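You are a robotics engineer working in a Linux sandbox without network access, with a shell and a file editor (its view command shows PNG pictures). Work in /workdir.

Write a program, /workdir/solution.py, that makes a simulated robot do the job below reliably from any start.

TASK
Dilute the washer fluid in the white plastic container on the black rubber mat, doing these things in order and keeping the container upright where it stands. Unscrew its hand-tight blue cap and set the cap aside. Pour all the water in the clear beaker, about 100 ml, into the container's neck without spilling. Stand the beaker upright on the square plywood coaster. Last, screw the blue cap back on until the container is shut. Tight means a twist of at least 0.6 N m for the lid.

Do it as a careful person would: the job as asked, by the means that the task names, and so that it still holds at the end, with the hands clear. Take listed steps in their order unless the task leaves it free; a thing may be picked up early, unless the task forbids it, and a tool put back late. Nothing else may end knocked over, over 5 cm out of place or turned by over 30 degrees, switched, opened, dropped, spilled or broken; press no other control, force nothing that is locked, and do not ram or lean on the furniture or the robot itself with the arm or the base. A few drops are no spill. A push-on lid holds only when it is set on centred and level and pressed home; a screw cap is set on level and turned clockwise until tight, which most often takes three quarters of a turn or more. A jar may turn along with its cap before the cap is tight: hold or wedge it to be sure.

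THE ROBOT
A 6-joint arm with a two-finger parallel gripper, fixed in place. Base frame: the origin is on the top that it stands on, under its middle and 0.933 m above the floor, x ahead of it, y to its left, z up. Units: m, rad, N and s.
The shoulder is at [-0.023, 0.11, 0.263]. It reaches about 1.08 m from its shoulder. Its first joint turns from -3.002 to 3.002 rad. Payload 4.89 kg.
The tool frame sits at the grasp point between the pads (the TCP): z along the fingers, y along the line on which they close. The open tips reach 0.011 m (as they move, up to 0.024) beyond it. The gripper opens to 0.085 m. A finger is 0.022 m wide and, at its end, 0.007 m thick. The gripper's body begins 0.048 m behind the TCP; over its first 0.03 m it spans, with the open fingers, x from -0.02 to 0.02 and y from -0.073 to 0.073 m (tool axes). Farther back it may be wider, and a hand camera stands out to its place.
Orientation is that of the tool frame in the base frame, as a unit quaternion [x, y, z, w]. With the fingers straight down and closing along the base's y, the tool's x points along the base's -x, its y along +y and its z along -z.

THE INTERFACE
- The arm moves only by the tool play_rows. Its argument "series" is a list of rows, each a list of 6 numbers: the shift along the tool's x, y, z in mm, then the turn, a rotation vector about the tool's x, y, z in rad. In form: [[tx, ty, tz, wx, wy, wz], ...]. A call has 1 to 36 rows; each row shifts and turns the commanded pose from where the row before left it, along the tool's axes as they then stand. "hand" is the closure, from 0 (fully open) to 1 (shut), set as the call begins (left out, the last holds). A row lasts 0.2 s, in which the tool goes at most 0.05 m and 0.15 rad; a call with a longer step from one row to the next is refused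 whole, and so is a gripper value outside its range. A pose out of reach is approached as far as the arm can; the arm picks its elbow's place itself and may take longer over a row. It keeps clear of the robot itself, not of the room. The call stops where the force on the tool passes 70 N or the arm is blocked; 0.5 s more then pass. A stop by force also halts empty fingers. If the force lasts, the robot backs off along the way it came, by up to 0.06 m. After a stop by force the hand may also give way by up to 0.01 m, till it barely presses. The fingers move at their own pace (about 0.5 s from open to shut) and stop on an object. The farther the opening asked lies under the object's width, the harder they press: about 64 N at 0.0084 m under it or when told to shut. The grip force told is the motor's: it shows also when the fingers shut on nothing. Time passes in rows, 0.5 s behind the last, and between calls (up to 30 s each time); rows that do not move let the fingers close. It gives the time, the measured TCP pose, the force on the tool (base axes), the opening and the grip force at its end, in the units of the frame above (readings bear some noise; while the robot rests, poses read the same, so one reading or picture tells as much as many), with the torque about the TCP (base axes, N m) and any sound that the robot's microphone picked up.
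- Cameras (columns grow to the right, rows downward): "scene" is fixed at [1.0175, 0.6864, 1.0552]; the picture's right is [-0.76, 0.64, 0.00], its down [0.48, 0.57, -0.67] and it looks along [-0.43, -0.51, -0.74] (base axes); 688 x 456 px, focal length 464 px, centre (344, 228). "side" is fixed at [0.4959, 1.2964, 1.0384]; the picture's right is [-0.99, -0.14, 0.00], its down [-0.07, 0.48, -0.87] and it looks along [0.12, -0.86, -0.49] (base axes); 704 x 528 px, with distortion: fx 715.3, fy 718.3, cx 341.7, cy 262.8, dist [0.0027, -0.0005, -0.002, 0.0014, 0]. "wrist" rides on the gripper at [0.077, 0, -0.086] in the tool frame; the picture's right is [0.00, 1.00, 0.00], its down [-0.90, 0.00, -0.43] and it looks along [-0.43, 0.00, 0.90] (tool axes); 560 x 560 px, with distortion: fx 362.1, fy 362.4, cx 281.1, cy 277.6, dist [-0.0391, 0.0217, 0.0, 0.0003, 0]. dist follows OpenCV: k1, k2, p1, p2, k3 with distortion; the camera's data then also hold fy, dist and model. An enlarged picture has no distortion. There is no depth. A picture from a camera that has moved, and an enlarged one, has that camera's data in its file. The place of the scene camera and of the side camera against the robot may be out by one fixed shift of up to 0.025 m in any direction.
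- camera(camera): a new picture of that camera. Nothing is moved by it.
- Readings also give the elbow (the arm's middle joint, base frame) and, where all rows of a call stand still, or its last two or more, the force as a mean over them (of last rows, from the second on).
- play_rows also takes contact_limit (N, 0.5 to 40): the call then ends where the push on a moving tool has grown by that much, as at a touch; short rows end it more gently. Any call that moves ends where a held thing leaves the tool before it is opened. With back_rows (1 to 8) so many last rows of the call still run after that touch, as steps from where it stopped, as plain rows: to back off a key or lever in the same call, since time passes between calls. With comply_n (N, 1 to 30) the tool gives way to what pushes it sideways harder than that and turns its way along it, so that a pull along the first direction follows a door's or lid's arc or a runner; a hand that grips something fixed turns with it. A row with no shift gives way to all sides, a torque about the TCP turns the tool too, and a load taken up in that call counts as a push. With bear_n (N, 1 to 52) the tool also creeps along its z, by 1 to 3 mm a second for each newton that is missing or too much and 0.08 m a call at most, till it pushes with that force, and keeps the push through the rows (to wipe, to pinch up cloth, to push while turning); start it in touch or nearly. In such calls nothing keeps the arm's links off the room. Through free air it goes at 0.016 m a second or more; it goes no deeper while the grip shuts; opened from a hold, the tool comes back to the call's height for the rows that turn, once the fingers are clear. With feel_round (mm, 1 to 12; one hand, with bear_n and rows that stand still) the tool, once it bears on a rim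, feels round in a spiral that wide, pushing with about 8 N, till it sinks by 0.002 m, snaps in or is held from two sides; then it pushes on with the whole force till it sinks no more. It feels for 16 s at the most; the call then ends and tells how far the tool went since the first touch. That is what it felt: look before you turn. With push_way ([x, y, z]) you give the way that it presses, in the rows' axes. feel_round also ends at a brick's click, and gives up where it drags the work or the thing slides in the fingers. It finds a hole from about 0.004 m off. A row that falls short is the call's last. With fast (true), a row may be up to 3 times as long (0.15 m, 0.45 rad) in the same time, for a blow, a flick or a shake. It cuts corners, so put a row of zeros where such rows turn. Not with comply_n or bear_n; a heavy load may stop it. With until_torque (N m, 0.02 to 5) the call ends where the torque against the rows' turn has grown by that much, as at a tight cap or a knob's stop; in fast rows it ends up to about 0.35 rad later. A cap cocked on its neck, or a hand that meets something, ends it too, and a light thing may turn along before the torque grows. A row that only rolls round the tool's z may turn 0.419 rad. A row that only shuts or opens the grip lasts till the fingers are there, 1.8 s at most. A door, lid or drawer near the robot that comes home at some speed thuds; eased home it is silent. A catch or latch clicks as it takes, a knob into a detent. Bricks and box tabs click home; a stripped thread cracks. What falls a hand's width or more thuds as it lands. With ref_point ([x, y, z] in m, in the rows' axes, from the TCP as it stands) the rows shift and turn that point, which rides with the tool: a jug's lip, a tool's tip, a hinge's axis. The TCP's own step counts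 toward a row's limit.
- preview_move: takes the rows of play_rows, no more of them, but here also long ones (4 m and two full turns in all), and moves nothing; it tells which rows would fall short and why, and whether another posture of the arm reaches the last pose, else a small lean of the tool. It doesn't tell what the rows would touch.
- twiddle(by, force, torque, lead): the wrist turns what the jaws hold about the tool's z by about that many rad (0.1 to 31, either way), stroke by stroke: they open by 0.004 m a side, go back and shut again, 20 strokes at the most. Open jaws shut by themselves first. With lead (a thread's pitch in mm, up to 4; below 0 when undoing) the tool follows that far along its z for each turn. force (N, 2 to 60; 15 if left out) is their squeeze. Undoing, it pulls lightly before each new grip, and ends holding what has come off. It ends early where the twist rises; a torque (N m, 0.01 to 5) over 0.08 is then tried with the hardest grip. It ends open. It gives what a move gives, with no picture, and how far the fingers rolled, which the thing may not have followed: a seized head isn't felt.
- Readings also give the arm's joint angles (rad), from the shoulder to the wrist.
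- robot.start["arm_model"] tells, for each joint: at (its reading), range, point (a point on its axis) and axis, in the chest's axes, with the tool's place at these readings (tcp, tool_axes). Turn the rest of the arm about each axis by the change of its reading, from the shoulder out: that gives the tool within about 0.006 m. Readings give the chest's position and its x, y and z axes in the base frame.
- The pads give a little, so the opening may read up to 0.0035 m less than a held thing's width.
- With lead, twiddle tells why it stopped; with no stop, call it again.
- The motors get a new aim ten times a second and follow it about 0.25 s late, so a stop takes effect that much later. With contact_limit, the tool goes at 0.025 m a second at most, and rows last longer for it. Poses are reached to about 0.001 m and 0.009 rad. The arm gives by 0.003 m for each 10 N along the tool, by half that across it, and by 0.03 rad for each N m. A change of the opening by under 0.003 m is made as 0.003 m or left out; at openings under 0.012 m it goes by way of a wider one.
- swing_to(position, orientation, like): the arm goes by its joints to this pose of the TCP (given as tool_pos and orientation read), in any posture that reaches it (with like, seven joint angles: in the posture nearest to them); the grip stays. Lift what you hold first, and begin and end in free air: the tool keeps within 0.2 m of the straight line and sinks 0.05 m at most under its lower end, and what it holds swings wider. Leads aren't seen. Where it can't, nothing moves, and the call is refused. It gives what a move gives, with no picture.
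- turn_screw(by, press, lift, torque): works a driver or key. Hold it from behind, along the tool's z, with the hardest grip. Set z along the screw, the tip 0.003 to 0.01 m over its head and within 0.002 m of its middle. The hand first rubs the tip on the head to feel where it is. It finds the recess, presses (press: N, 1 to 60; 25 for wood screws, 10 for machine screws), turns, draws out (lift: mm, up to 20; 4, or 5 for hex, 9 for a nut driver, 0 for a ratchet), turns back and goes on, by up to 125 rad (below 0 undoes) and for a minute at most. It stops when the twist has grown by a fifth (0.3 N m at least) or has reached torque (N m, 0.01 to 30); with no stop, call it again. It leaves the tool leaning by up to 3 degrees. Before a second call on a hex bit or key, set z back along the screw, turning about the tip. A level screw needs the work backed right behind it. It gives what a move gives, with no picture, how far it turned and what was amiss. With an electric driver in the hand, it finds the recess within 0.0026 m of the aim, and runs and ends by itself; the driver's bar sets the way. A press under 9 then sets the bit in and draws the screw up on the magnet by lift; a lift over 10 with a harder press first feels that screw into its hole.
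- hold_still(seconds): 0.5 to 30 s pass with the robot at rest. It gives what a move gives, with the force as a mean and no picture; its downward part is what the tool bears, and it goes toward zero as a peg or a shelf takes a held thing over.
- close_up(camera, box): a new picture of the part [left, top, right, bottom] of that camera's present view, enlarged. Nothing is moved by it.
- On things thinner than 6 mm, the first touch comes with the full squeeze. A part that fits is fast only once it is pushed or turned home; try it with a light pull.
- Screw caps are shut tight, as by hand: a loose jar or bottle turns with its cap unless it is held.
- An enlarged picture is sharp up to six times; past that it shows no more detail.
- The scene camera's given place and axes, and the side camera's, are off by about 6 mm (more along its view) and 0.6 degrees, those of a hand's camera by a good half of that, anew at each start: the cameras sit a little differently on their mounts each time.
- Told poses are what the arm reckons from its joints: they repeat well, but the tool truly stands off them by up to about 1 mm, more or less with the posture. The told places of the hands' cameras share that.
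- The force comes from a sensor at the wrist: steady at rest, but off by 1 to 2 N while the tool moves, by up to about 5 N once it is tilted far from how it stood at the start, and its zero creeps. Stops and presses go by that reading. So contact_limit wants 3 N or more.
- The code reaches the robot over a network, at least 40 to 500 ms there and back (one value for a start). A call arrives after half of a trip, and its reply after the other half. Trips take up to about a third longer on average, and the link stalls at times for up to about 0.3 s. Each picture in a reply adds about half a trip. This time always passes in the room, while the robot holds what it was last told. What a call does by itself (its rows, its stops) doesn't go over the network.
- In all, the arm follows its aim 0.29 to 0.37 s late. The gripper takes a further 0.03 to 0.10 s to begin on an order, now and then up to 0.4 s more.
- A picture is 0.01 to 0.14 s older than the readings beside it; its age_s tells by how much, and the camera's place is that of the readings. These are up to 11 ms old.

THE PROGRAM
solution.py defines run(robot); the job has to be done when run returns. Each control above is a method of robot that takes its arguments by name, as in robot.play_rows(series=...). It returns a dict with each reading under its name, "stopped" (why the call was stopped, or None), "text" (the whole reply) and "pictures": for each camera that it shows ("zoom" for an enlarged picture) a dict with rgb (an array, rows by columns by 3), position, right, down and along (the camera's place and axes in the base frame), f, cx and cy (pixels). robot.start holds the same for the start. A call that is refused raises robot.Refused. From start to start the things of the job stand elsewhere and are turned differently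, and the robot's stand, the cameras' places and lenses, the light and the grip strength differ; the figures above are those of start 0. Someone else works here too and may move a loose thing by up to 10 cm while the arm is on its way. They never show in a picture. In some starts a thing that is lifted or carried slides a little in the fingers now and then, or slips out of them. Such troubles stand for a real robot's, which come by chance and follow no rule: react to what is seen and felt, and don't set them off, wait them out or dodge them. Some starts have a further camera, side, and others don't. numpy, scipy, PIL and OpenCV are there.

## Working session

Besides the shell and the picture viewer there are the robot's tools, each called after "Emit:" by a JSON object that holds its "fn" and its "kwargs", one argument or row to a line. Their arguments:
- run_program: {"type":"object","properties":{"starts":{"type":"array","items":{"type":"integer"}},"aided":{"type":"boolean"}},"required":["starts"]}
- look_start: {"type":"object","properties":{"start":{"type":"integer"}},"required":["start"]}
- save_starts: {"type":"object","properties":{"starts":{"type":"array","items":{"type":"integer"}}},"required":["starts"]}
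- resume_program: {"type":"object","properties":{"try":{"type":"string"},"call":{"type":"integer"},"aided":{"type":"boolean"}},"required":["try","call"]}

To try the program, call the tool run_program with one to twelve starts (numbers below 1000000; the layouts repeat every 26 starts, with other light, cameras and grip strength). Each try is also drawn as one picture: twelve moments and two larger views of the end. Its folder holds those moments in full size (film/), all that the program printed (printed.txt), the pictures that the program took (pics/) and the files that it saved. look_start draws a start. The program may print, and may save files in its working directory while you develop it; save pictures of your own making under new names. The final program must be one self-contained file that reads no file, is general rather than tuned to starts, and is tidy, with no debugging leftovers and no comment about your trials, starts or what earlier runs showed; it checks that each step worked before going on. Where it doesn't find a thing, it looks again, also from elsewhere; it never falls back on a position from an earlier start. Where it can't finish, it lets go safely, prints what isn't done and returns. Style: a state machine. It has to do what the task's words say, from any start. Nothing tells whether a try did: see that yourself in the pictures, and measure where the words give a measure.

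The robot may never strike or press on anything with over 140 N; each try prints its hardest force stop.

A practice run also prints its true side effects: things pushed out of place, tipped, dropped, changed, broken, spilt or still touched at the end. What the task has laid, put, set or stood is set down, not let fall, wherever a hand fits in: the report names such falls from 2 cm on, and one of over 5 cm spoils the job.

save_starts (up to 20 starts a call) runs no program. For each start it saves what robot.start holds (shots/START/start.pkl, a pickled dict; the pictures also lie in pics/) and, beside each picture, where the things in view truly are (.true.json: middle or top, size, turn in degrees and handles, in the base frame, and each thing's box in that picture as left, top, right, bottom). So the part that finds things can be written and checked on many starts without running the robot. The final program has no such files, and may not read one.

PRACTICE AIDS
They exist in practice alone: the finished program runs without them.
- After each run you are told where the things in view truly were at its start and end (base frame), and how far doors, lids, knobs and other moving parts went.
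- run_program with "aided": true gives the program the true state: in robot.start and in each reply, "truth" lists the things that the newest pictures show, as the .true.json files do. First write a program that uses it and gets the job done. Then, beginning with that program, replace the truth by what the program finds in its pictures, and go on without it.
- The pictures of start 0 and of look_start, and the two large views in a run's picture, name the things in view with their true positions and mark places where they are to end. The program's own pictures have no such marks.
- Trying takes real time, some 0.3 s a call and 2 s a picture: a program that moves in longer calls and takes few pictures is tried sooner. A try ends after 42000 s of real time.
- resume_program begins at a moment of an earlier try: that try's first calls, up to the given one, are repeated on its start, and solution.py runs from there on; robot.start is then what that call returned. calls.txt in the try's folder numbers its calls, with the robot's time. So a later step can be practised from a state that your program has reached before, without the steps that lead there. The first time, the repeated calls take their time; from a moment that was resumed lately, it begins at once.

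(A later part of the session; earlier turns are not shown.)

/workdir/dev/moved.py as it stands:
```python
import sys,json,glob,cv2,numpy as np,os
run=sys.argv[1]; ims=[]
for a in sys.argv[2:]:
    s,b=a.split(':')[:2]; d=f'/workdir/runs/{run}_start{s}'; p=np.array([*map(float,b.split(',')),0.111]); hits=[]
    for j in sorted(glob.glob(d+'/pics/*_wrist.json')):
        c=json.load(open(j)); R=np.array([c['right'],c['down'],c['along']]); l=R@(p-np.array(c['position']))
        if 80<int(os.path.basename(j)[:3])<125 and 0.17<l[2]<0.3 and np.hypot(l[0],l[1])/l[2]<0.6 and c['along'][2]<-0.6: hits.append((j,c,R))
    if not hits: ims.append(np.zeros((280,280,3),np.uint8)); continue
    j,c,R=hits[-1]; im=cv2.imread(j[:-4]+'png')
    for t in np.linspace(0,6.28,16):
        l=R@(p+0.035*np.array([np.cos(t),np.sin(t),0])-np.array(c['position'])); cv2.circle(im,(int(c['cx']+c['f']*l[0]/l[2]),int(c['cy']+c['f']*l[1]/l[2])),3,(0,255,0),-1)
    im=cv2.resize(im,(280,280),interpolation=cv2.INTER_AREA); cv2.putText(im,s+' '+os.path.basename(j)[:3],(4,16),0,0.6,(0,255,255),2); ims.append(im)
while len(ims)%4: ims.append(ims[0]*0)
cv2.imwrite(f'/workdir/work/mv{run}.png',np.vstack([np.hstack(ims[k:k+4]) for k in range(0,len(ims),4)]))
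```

Emit:
{"fn": "run_program", "kwargs": {
  "starts": [311,312,313,314,315,316,317,318,319,320,321,322]
}}

```text
start 311: the program ran to its end; ended at 420 s after 185 calls; force stops 0; side effects: none; picture: runs/031_start311/film.png
truly, at the start (base frame, m): washer fluid container middle [0.818, -0.02, 0.158], turned -50.0 degrees; water beaker middle [0.543, -0.002, 0.064], turned -100.0 degrees; blank coaster middle [0.601, 0.244, 0.02], turned 178.0 degrees; lid middle [0.818, -0.02, 0.292], turned -50.0 degrees
truly, at the end (base frame, m): washer fluid container middle [0.818, -0.02, 0.158], turned -50.0 degrees; water beaker middle [0.602, 0.248, 0.072], turned -111.0 degrees; blank coaster middle [0.601, 0.244, 0.02], turned 178.0 degrees; lid middle [0.818, -0.02, 0.292], turned 126.0 degrees; rubber work mat middle [0.88, 0.075, 0.008], turned -90.0 degrees
The job is done; the cap is shut with 1.02 N m.

start 312: the program ran to its end; ended at 504 s after 208 calls; force stops 0; side effects: none; picture: runs/031_start312/film.png
truly, at the start (base frame, m): washer fluid container middle [0.59, 0.055, 0.158], turned -138.0 degrees; water beaker middle [0.883, 0.225, 0.064], turned 8.0 degrees; blank coaster middle [0.988, 0.153, 0.02], turned 127.0 degrees; lid middle [0.59, 0.055, 0.292], turned -138.0 degrees
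truly, at the end (base frame, m): washer fluid container middle [0.589, 0.055, 0.158], turned -138.0 degrees; water beaker middle [0.987, 0.155, 0.072], turned -40.0 degrees; blank coaster middle [0.988, 0.153, 0.02], turned 127.0 degrees; lid middle [0.589, 0.055, 0.292], turned -96.0 degrees
TAKE_BEAKER: the beaker has slid in the fingers
The job is done; the cap is shut with 1.07 N m.

start 313: the program ran to its end; ended at 443 s after 199 calls; force stops 0; side effects: none; picture: runs/031_start313/film.png
truly, at the start (base frame, m): washer fluid container middle [0.222, -0.423, 0.158], turned -60.0 degrees; water beaker middle [0.85, -0.445, 0.064], turned 82.0 degrees; blank coaster middle [0.668, -0.769, 0.02], turned -143.0 degrees; lid middle [0.222, -0.423, 0.292], turned -60.0 degrees
truly, at the end (base frame, m): washer fluid container middle [0.222, -0.423, 0.158], turned -60.0 degrees; water beaker middle [0.668, -0.771, 0.072], turned 100.0 degrees; blank coaster middle [0.668, -0.769, 0.02], turned -143.0 degrees; lid middle [0.222, -0.423, 0.292], turned 6.0 degrees
TAKE_BEAKER: the beaker has slid in the fingers
The job is done; the cap is shut with 0.96 N m.

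start 314: the program ran to its end; ended at 410 s after 177 calls; force stops 0; side effects: none; picture: runs/031_start314/film.png
truly, at the start (base frame, m): washer fluid container middle [0.345, -0.472, 0.158], turned -120.0 degrees; water beaker middle [0.764, -0.48, 0.064], turned -117.0 degrees; blank coaster middle [0.593, -0.761, 0.02], turned -102.0 degrees; lid middle [0.345, -0.472, 0.292], turned -120.0 degrees
truly, at the end (base frame, m): washer fluid container middle [0.345, -0.472, 0.158], turned -120.0 degrees; water beaker middle [0.595, -0.764, 0.072], turned 119.0 degrees; blank coaster middle [0.593, -0.761, 0.02], turned -102.0 degrees; lid middle [0.345, -0.472, 0.292], turned -47.0 degrees
The job is done; the cap is shut with 1.01 N m.

start 315: the program ran to its end; ended at 488 s after 175 calls; force stops 0; side effects: none; picture: runs/031_start315/film.png
truly, at the start (base frame, m): washer fluid container middle [0.331, -0.734, 0.158], turned 54.0 degrees; water beaker middle [0.521, -0.576, 0.064], turned -154.0 degrees; blank coaster middle [0.597, -0.699, 0.02], turned -9.0 degrees
truly, at the end (base frame, m): washer fluid container middle [0.331, -0.734, 0.158], turned 54.0 degrees; water beaker middle [0.597, -0.701, 0.072], turned 101.0 degrees; blank coaster middle [0.597, -0.699, 0.02], turned -9.0 degrees; lid middle [0.331, -0.734, 0.292], turned 126.0 degrees
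The job is done; the cap is shut with 1.08 N m.

start 316: the program ran to its end; ended at 422 s after 179 calls; force stops 0; side effects: none; picture: runs/031_start316/film.png
truly, at the start (base frame, m): washer fluid container middle [0.578, -0.235, 0.158], turned -4.0 degrees; water beaker middle [0.81, 0.257, 0.064], turned 72.0 degrees; blank coaster middle [0.915, 0.023, 0.02], turned -173.0 degrees; lid middle [0.578, -0.235, 0.292], turned -4.0 degrees
truly, at the end (base frame, m): washer fluid container middle [0.578, -0.236, 0.158], turned -4.0 degrees; water beaker middle [0.917, 0.02, 0.072], turned 137.0 degrees; blank coaster middle [0.915, 0.023, 0.02], turned -173.0 degrees; lid middle [0.578, -0.236, 0.292], turned 82.0 degrees
The job is done; the cap is shut with 1.08 N m.

start 317: the program ran to its end; ended at 403 s after 176 calls; force stops 0; side effects: none; picture: runs/031_start317/film.png
truly, at the start (base frame, m): washer fluid container middle [0.218, -0.544, 0.158], turned -10.0 degrees; water beaker middle [0.615, -0.595, 0.064], turned 64.0 degrees; blank coaster middle [0.863, -0.561, 0.02], turned 159.0 degrees; lid middle [0.218, -0.544, 0.292], turned -10.0 degrees
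truly, at the end (base frame, m): washer fluid container middle [0.218, -0.544, 0.158], turned -11.0 degrees; water beaker middle [0.866, -0.561, 0.072], turned 151.0 degrees; blank coaster middle [0.863, -0.561, 0.02], turned 159.0 degrees; lid middle [0.218, -0.544, 0.292], turned 34.0 degrees
truly, parts that move: tool chest wide drawer slides from 0 (shut) to 330 (open) mm: 0 at the start, 0 to 0 on the way, 0 at the end
The job is done; the cap is shut with 0.99 N m.

start 318: the program ran to its end; ended at 427 s after 174 calls; force stops 0; side effects: none; picture: runs/031_start318/film.png
truly, at the start (base frame, m): washer fluid container middle [0.551, -0.654, 0.158], turned -150.0 degrees; water beaker middle [0.69, -0.356, 0.064], turned -103.0 degrees; blank coaster middle [0.898, -0.546, 0.02], turned -67.0 degrees
truly, at the end (base frame, m): washer fluid container middle [0.551, -0.653, 0.158], turned -150.0 degrees; water beaker middle [0.899, -0.548, 0.072], turned 117.0 degrees; blank coaster middle [0.898, -0.546, 0.02], turned -67.0 degrees; lid middle [0.551, -0.653, 0.292], turned -135.0 degrees; rubber work mat middle [0.52, -0.575, 0.008], turned 90.0 degrees
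The job is done; the cap is shut with 0.99 N m.

start 319: the program ran to its end; ended at 449 s after 183 calls; force stops 0; side effects: none; picture: runs/031_start319/film.png
truly, at the start (base frame, m): washer fluid container middle [0.578, -0.155, 0.158], turned 37.0 degrees; water beaker middle [0.827, -0.061, 0.064], turned 125.0 degrees; blank coaster middle [0.915, 0.205, 0.02], turned 56.0 degrees; lid middle [0.578, -0.155, 0.292], turned 37.0 degrees
truly, at the end (base frame, m): washer fluid container middle [0.578, -0.154, 0.158], turned 37.0 degrees; water beaker middle [0.914, 0.208, 0.072], turned -47.0 degrees; blank coaster middle [0.915, 0.205, 0.02], turned 56.0 degrees; lid middle [0.578, -0.154, 0.292], turned 40.0 degrees
The job is done; the cap is shut with 1.01 N m.

start 320: the program ran to its end; ended at 426 s after 174 calls; force stops 0; side effects: none; picture: runs/031_start320/film.png
truly, at the start (base frame, m): washer fluid container middle [0.535, -0.027, 0.158], turned -153.0 degrees; water beaker middle [1.014, 0.289, 0.064], turned -163.0 degrees; blank coaster middle [0.89, 0.012, 0.02], turned -91.0 degrees; lid middle [0.535, -0.027, 0.292], turned -153.0 degrees
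truly, at the end (base frame, m): washer fluid container middle [0.534, -0.027, 0.158], turned -153.0 degrees; water beaker middle [0.89, 0.009, 0.072], turned 121.0 degrees; blank coaster middle [0.89, 0.012, 0.02], turned -91.0 degrees; lid middle [0.534, -0.027, 0.292], turned -21.0 degrees
The job is done; the cap is shut with 1.03 N m.

start 321: the program ran to its end; ended at 456 s after 179 calls; force stops 0; side effects: none; picture: runs/031_start321/film.png
truly, at the start (base frame, m): washer fluid container middle [0.298, -0.458, 0.158], turned -84.0 degrees; water beaker middle [0.881, -0.374, 0.064], turned 79.0 degrees; blank coaster middle [0.657, -0.565, 0.02], turned 76.0 degrees
truly, at the end (base frame, m): washer fluid container middle [0.299, -0.458, 0.158], turned -85.0 degrees; water beaker middle [0.655, -0.564, 0.072], turned 6.0 degrees; blank coaster middle [0.657, -0.565, 0.02], turned 76.0 degrees; lid middle [0.299, -0.458, 0.292], turned -73.0 degrees
The job is done; the cap is shut with 1.03 N m.

start 322: the program ran to its end; ended at 433 s after 185 calls; force stops 0; side effects: none; picture: runs/031_start322/film.png
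truly, at the start (base frame, m): washer fluid container middle [0.853, 0.286, 0.158], turned -127.0 degrees; water beaker middle [0.764, 0.01, 0.064], turned -108.0 degrees; blank coaster middle [0.354, 0.198, 0.02], turned -89.0 degrees
truly, at the end (base frame, m): washer fluid container middle [0.853, 0.286, 0.158], turned -127.0 degrees; water beaker middle [0.351, 0.199, 0.072], turned 0.0 degrees; blank coaster middle [0.354, 0.198, 0.02], turned -89.0 degrees; lid middle [0.853, 0.286, 0.292], turned -104.0 degrees; rubber work mat middle [0.78, 0.125, 0.008], turned -90.0 degrees
The job is done; the cap is shut with 1.00 N m.
```

```bash
cd /workdir; cmp solution.py runs/031_start311/solution.py && echo "solution.py is the file that ran"; cp solution.py dev/old/solution_run031.py
A="311:0.543,-0.002:0.602,0.248 312:0.883,0.225:0.987,0.155 313:0.85,-0.445:0.668,-0.771 314:0.764,-0.48:0.595,-0.764 315:0.521,-0.576:0.597,-0.701 316:0.81,0.257:0.917,0.02 317:0.615,-0.595:0.866,-0.561 318:0.69,-0.356:0.899,-0.548 319:0.827,-0.061:0.914,0.208 320:1.014,0.289:0.89,0.009 321:0.881,-0.374:0.655,-0.564 322:0.764,0.01:0.351,0.199"
python dev/verify.py 031 $A; python dev/moved.py 031 $A
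python - <<'E'
import cv2,numpy as np
ims=[]
for s in range(311,323):
    im=cv2.imread(f'/workdir/runs/031_start{s}/film.png')[600:1000,760:1160].copy(); cv2.putText(im,str(s),(4,18),0,0.6,(0,255,255),2); ims.append(im)
cv2.imwrite('/workdir/work/e031.png',np.vstack([np.hstack(ims[k:k+4]) for k in range(0,12,4)]))
E
```

```text
solution.py is the file that ran
```

View /workdir/work/m031.png

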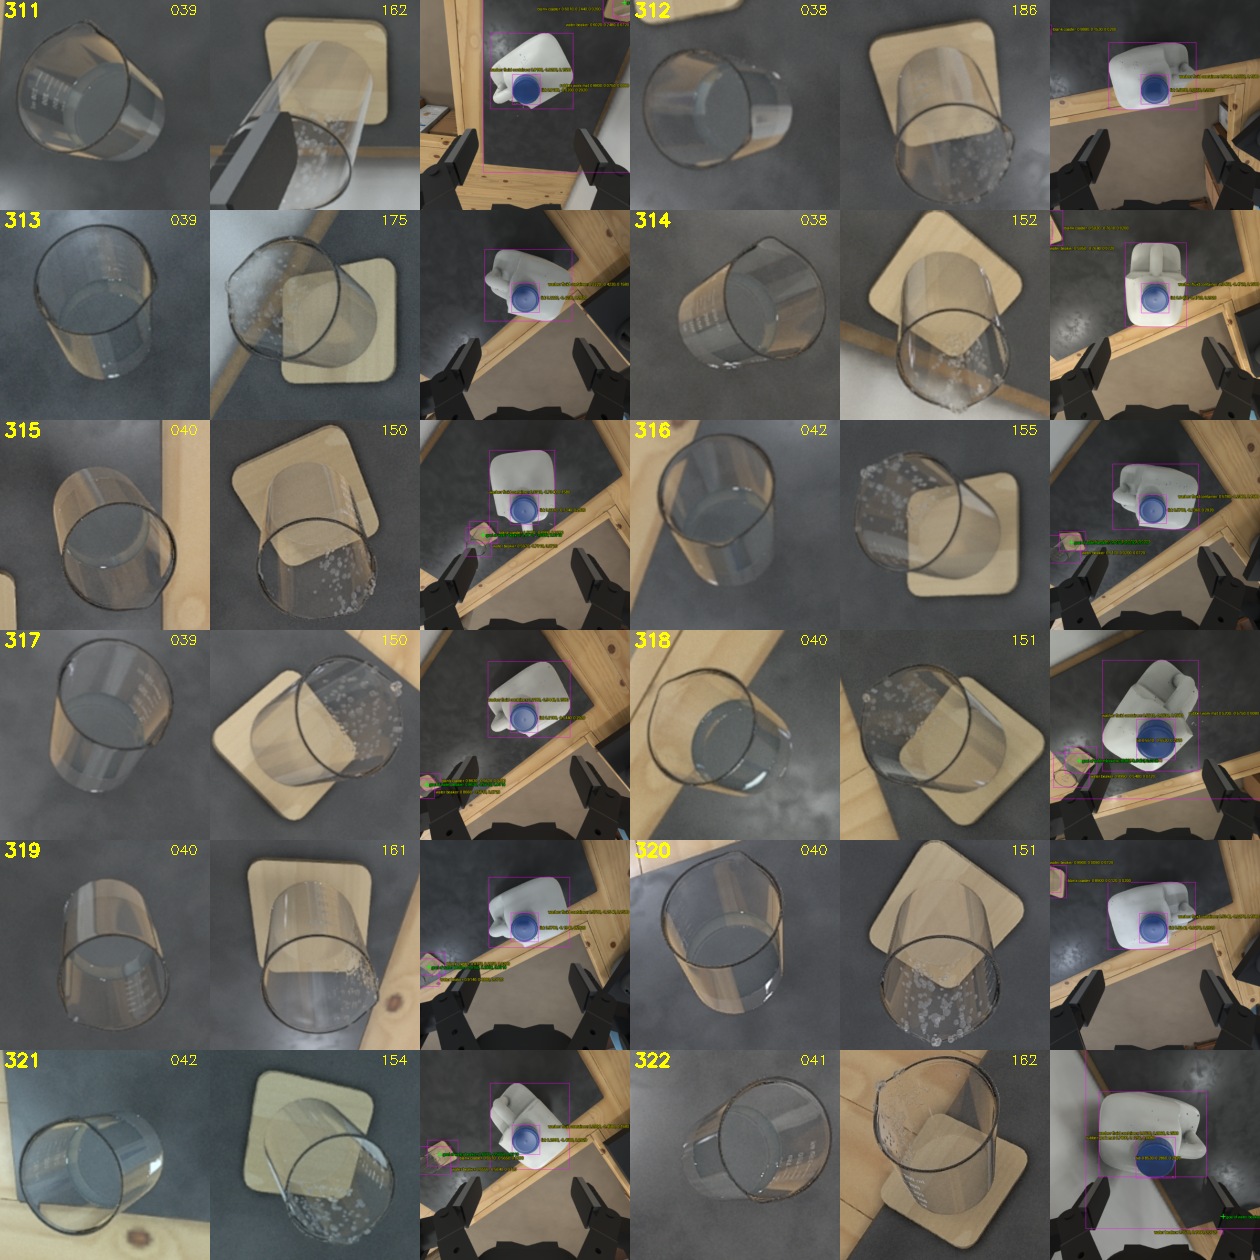

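View /workdir/work/e031.png

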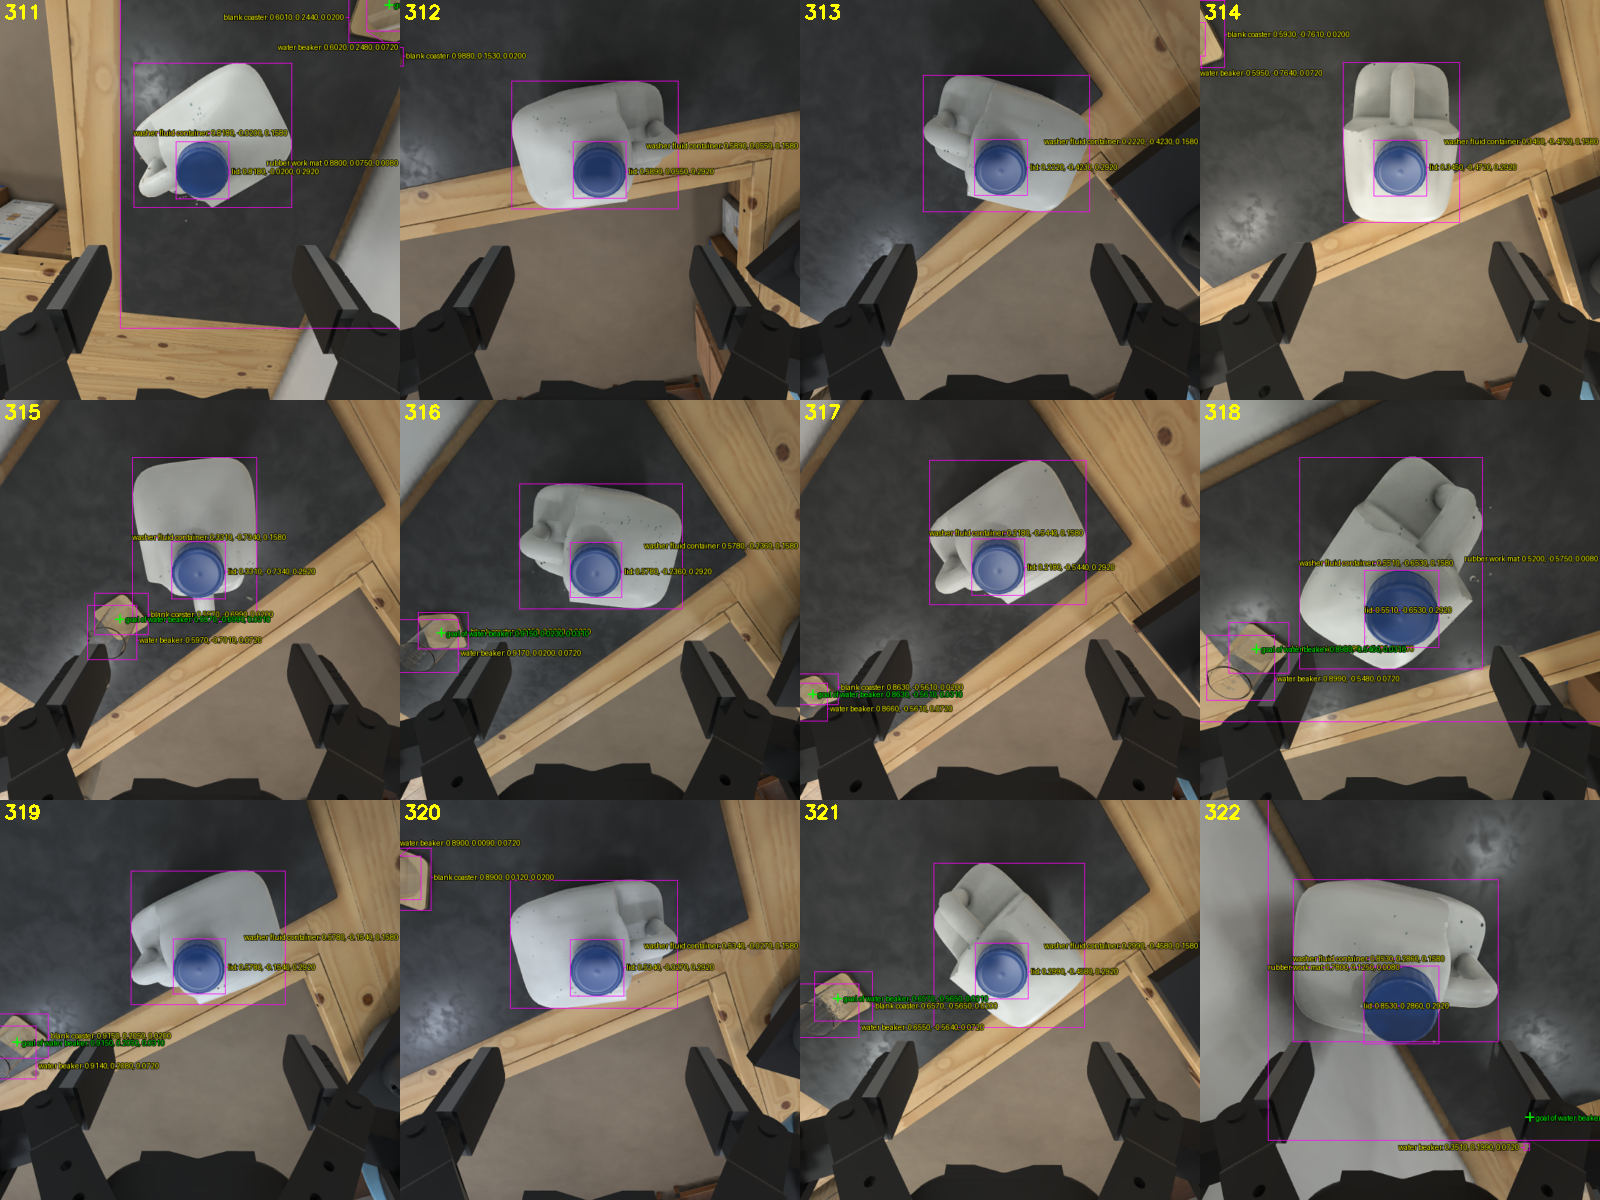

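View /workdir/work/mv031.png

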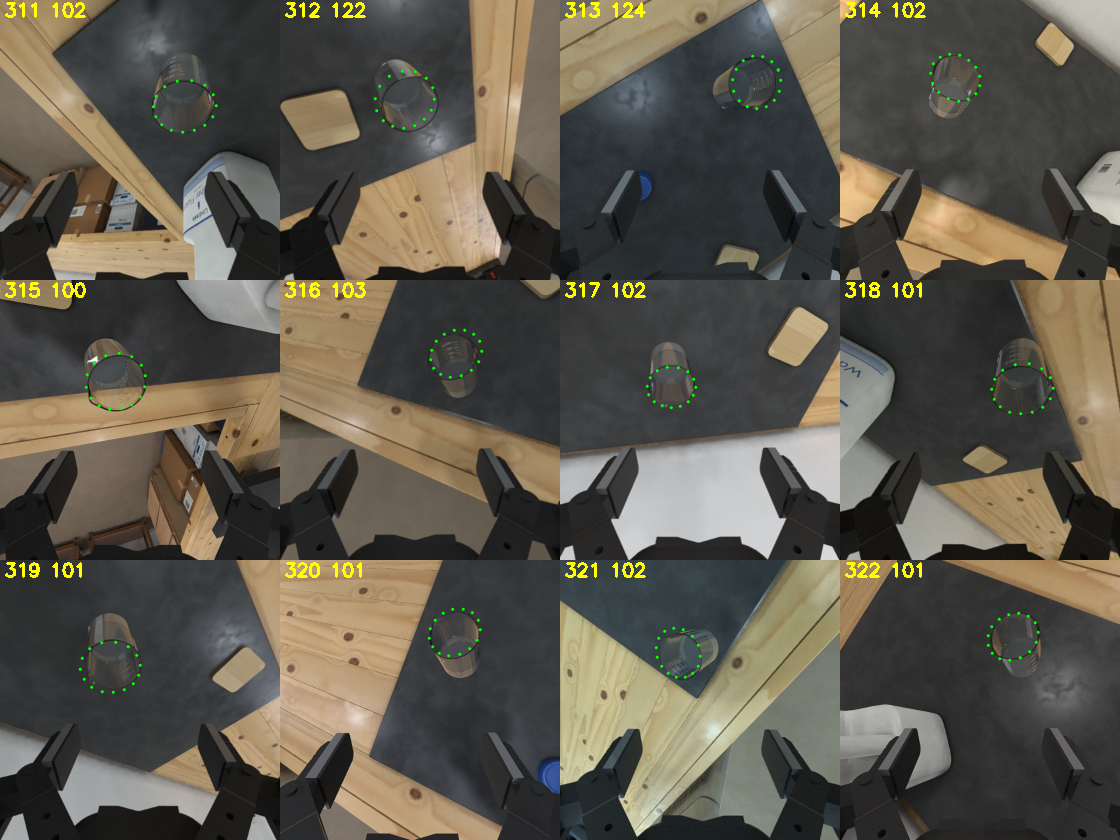

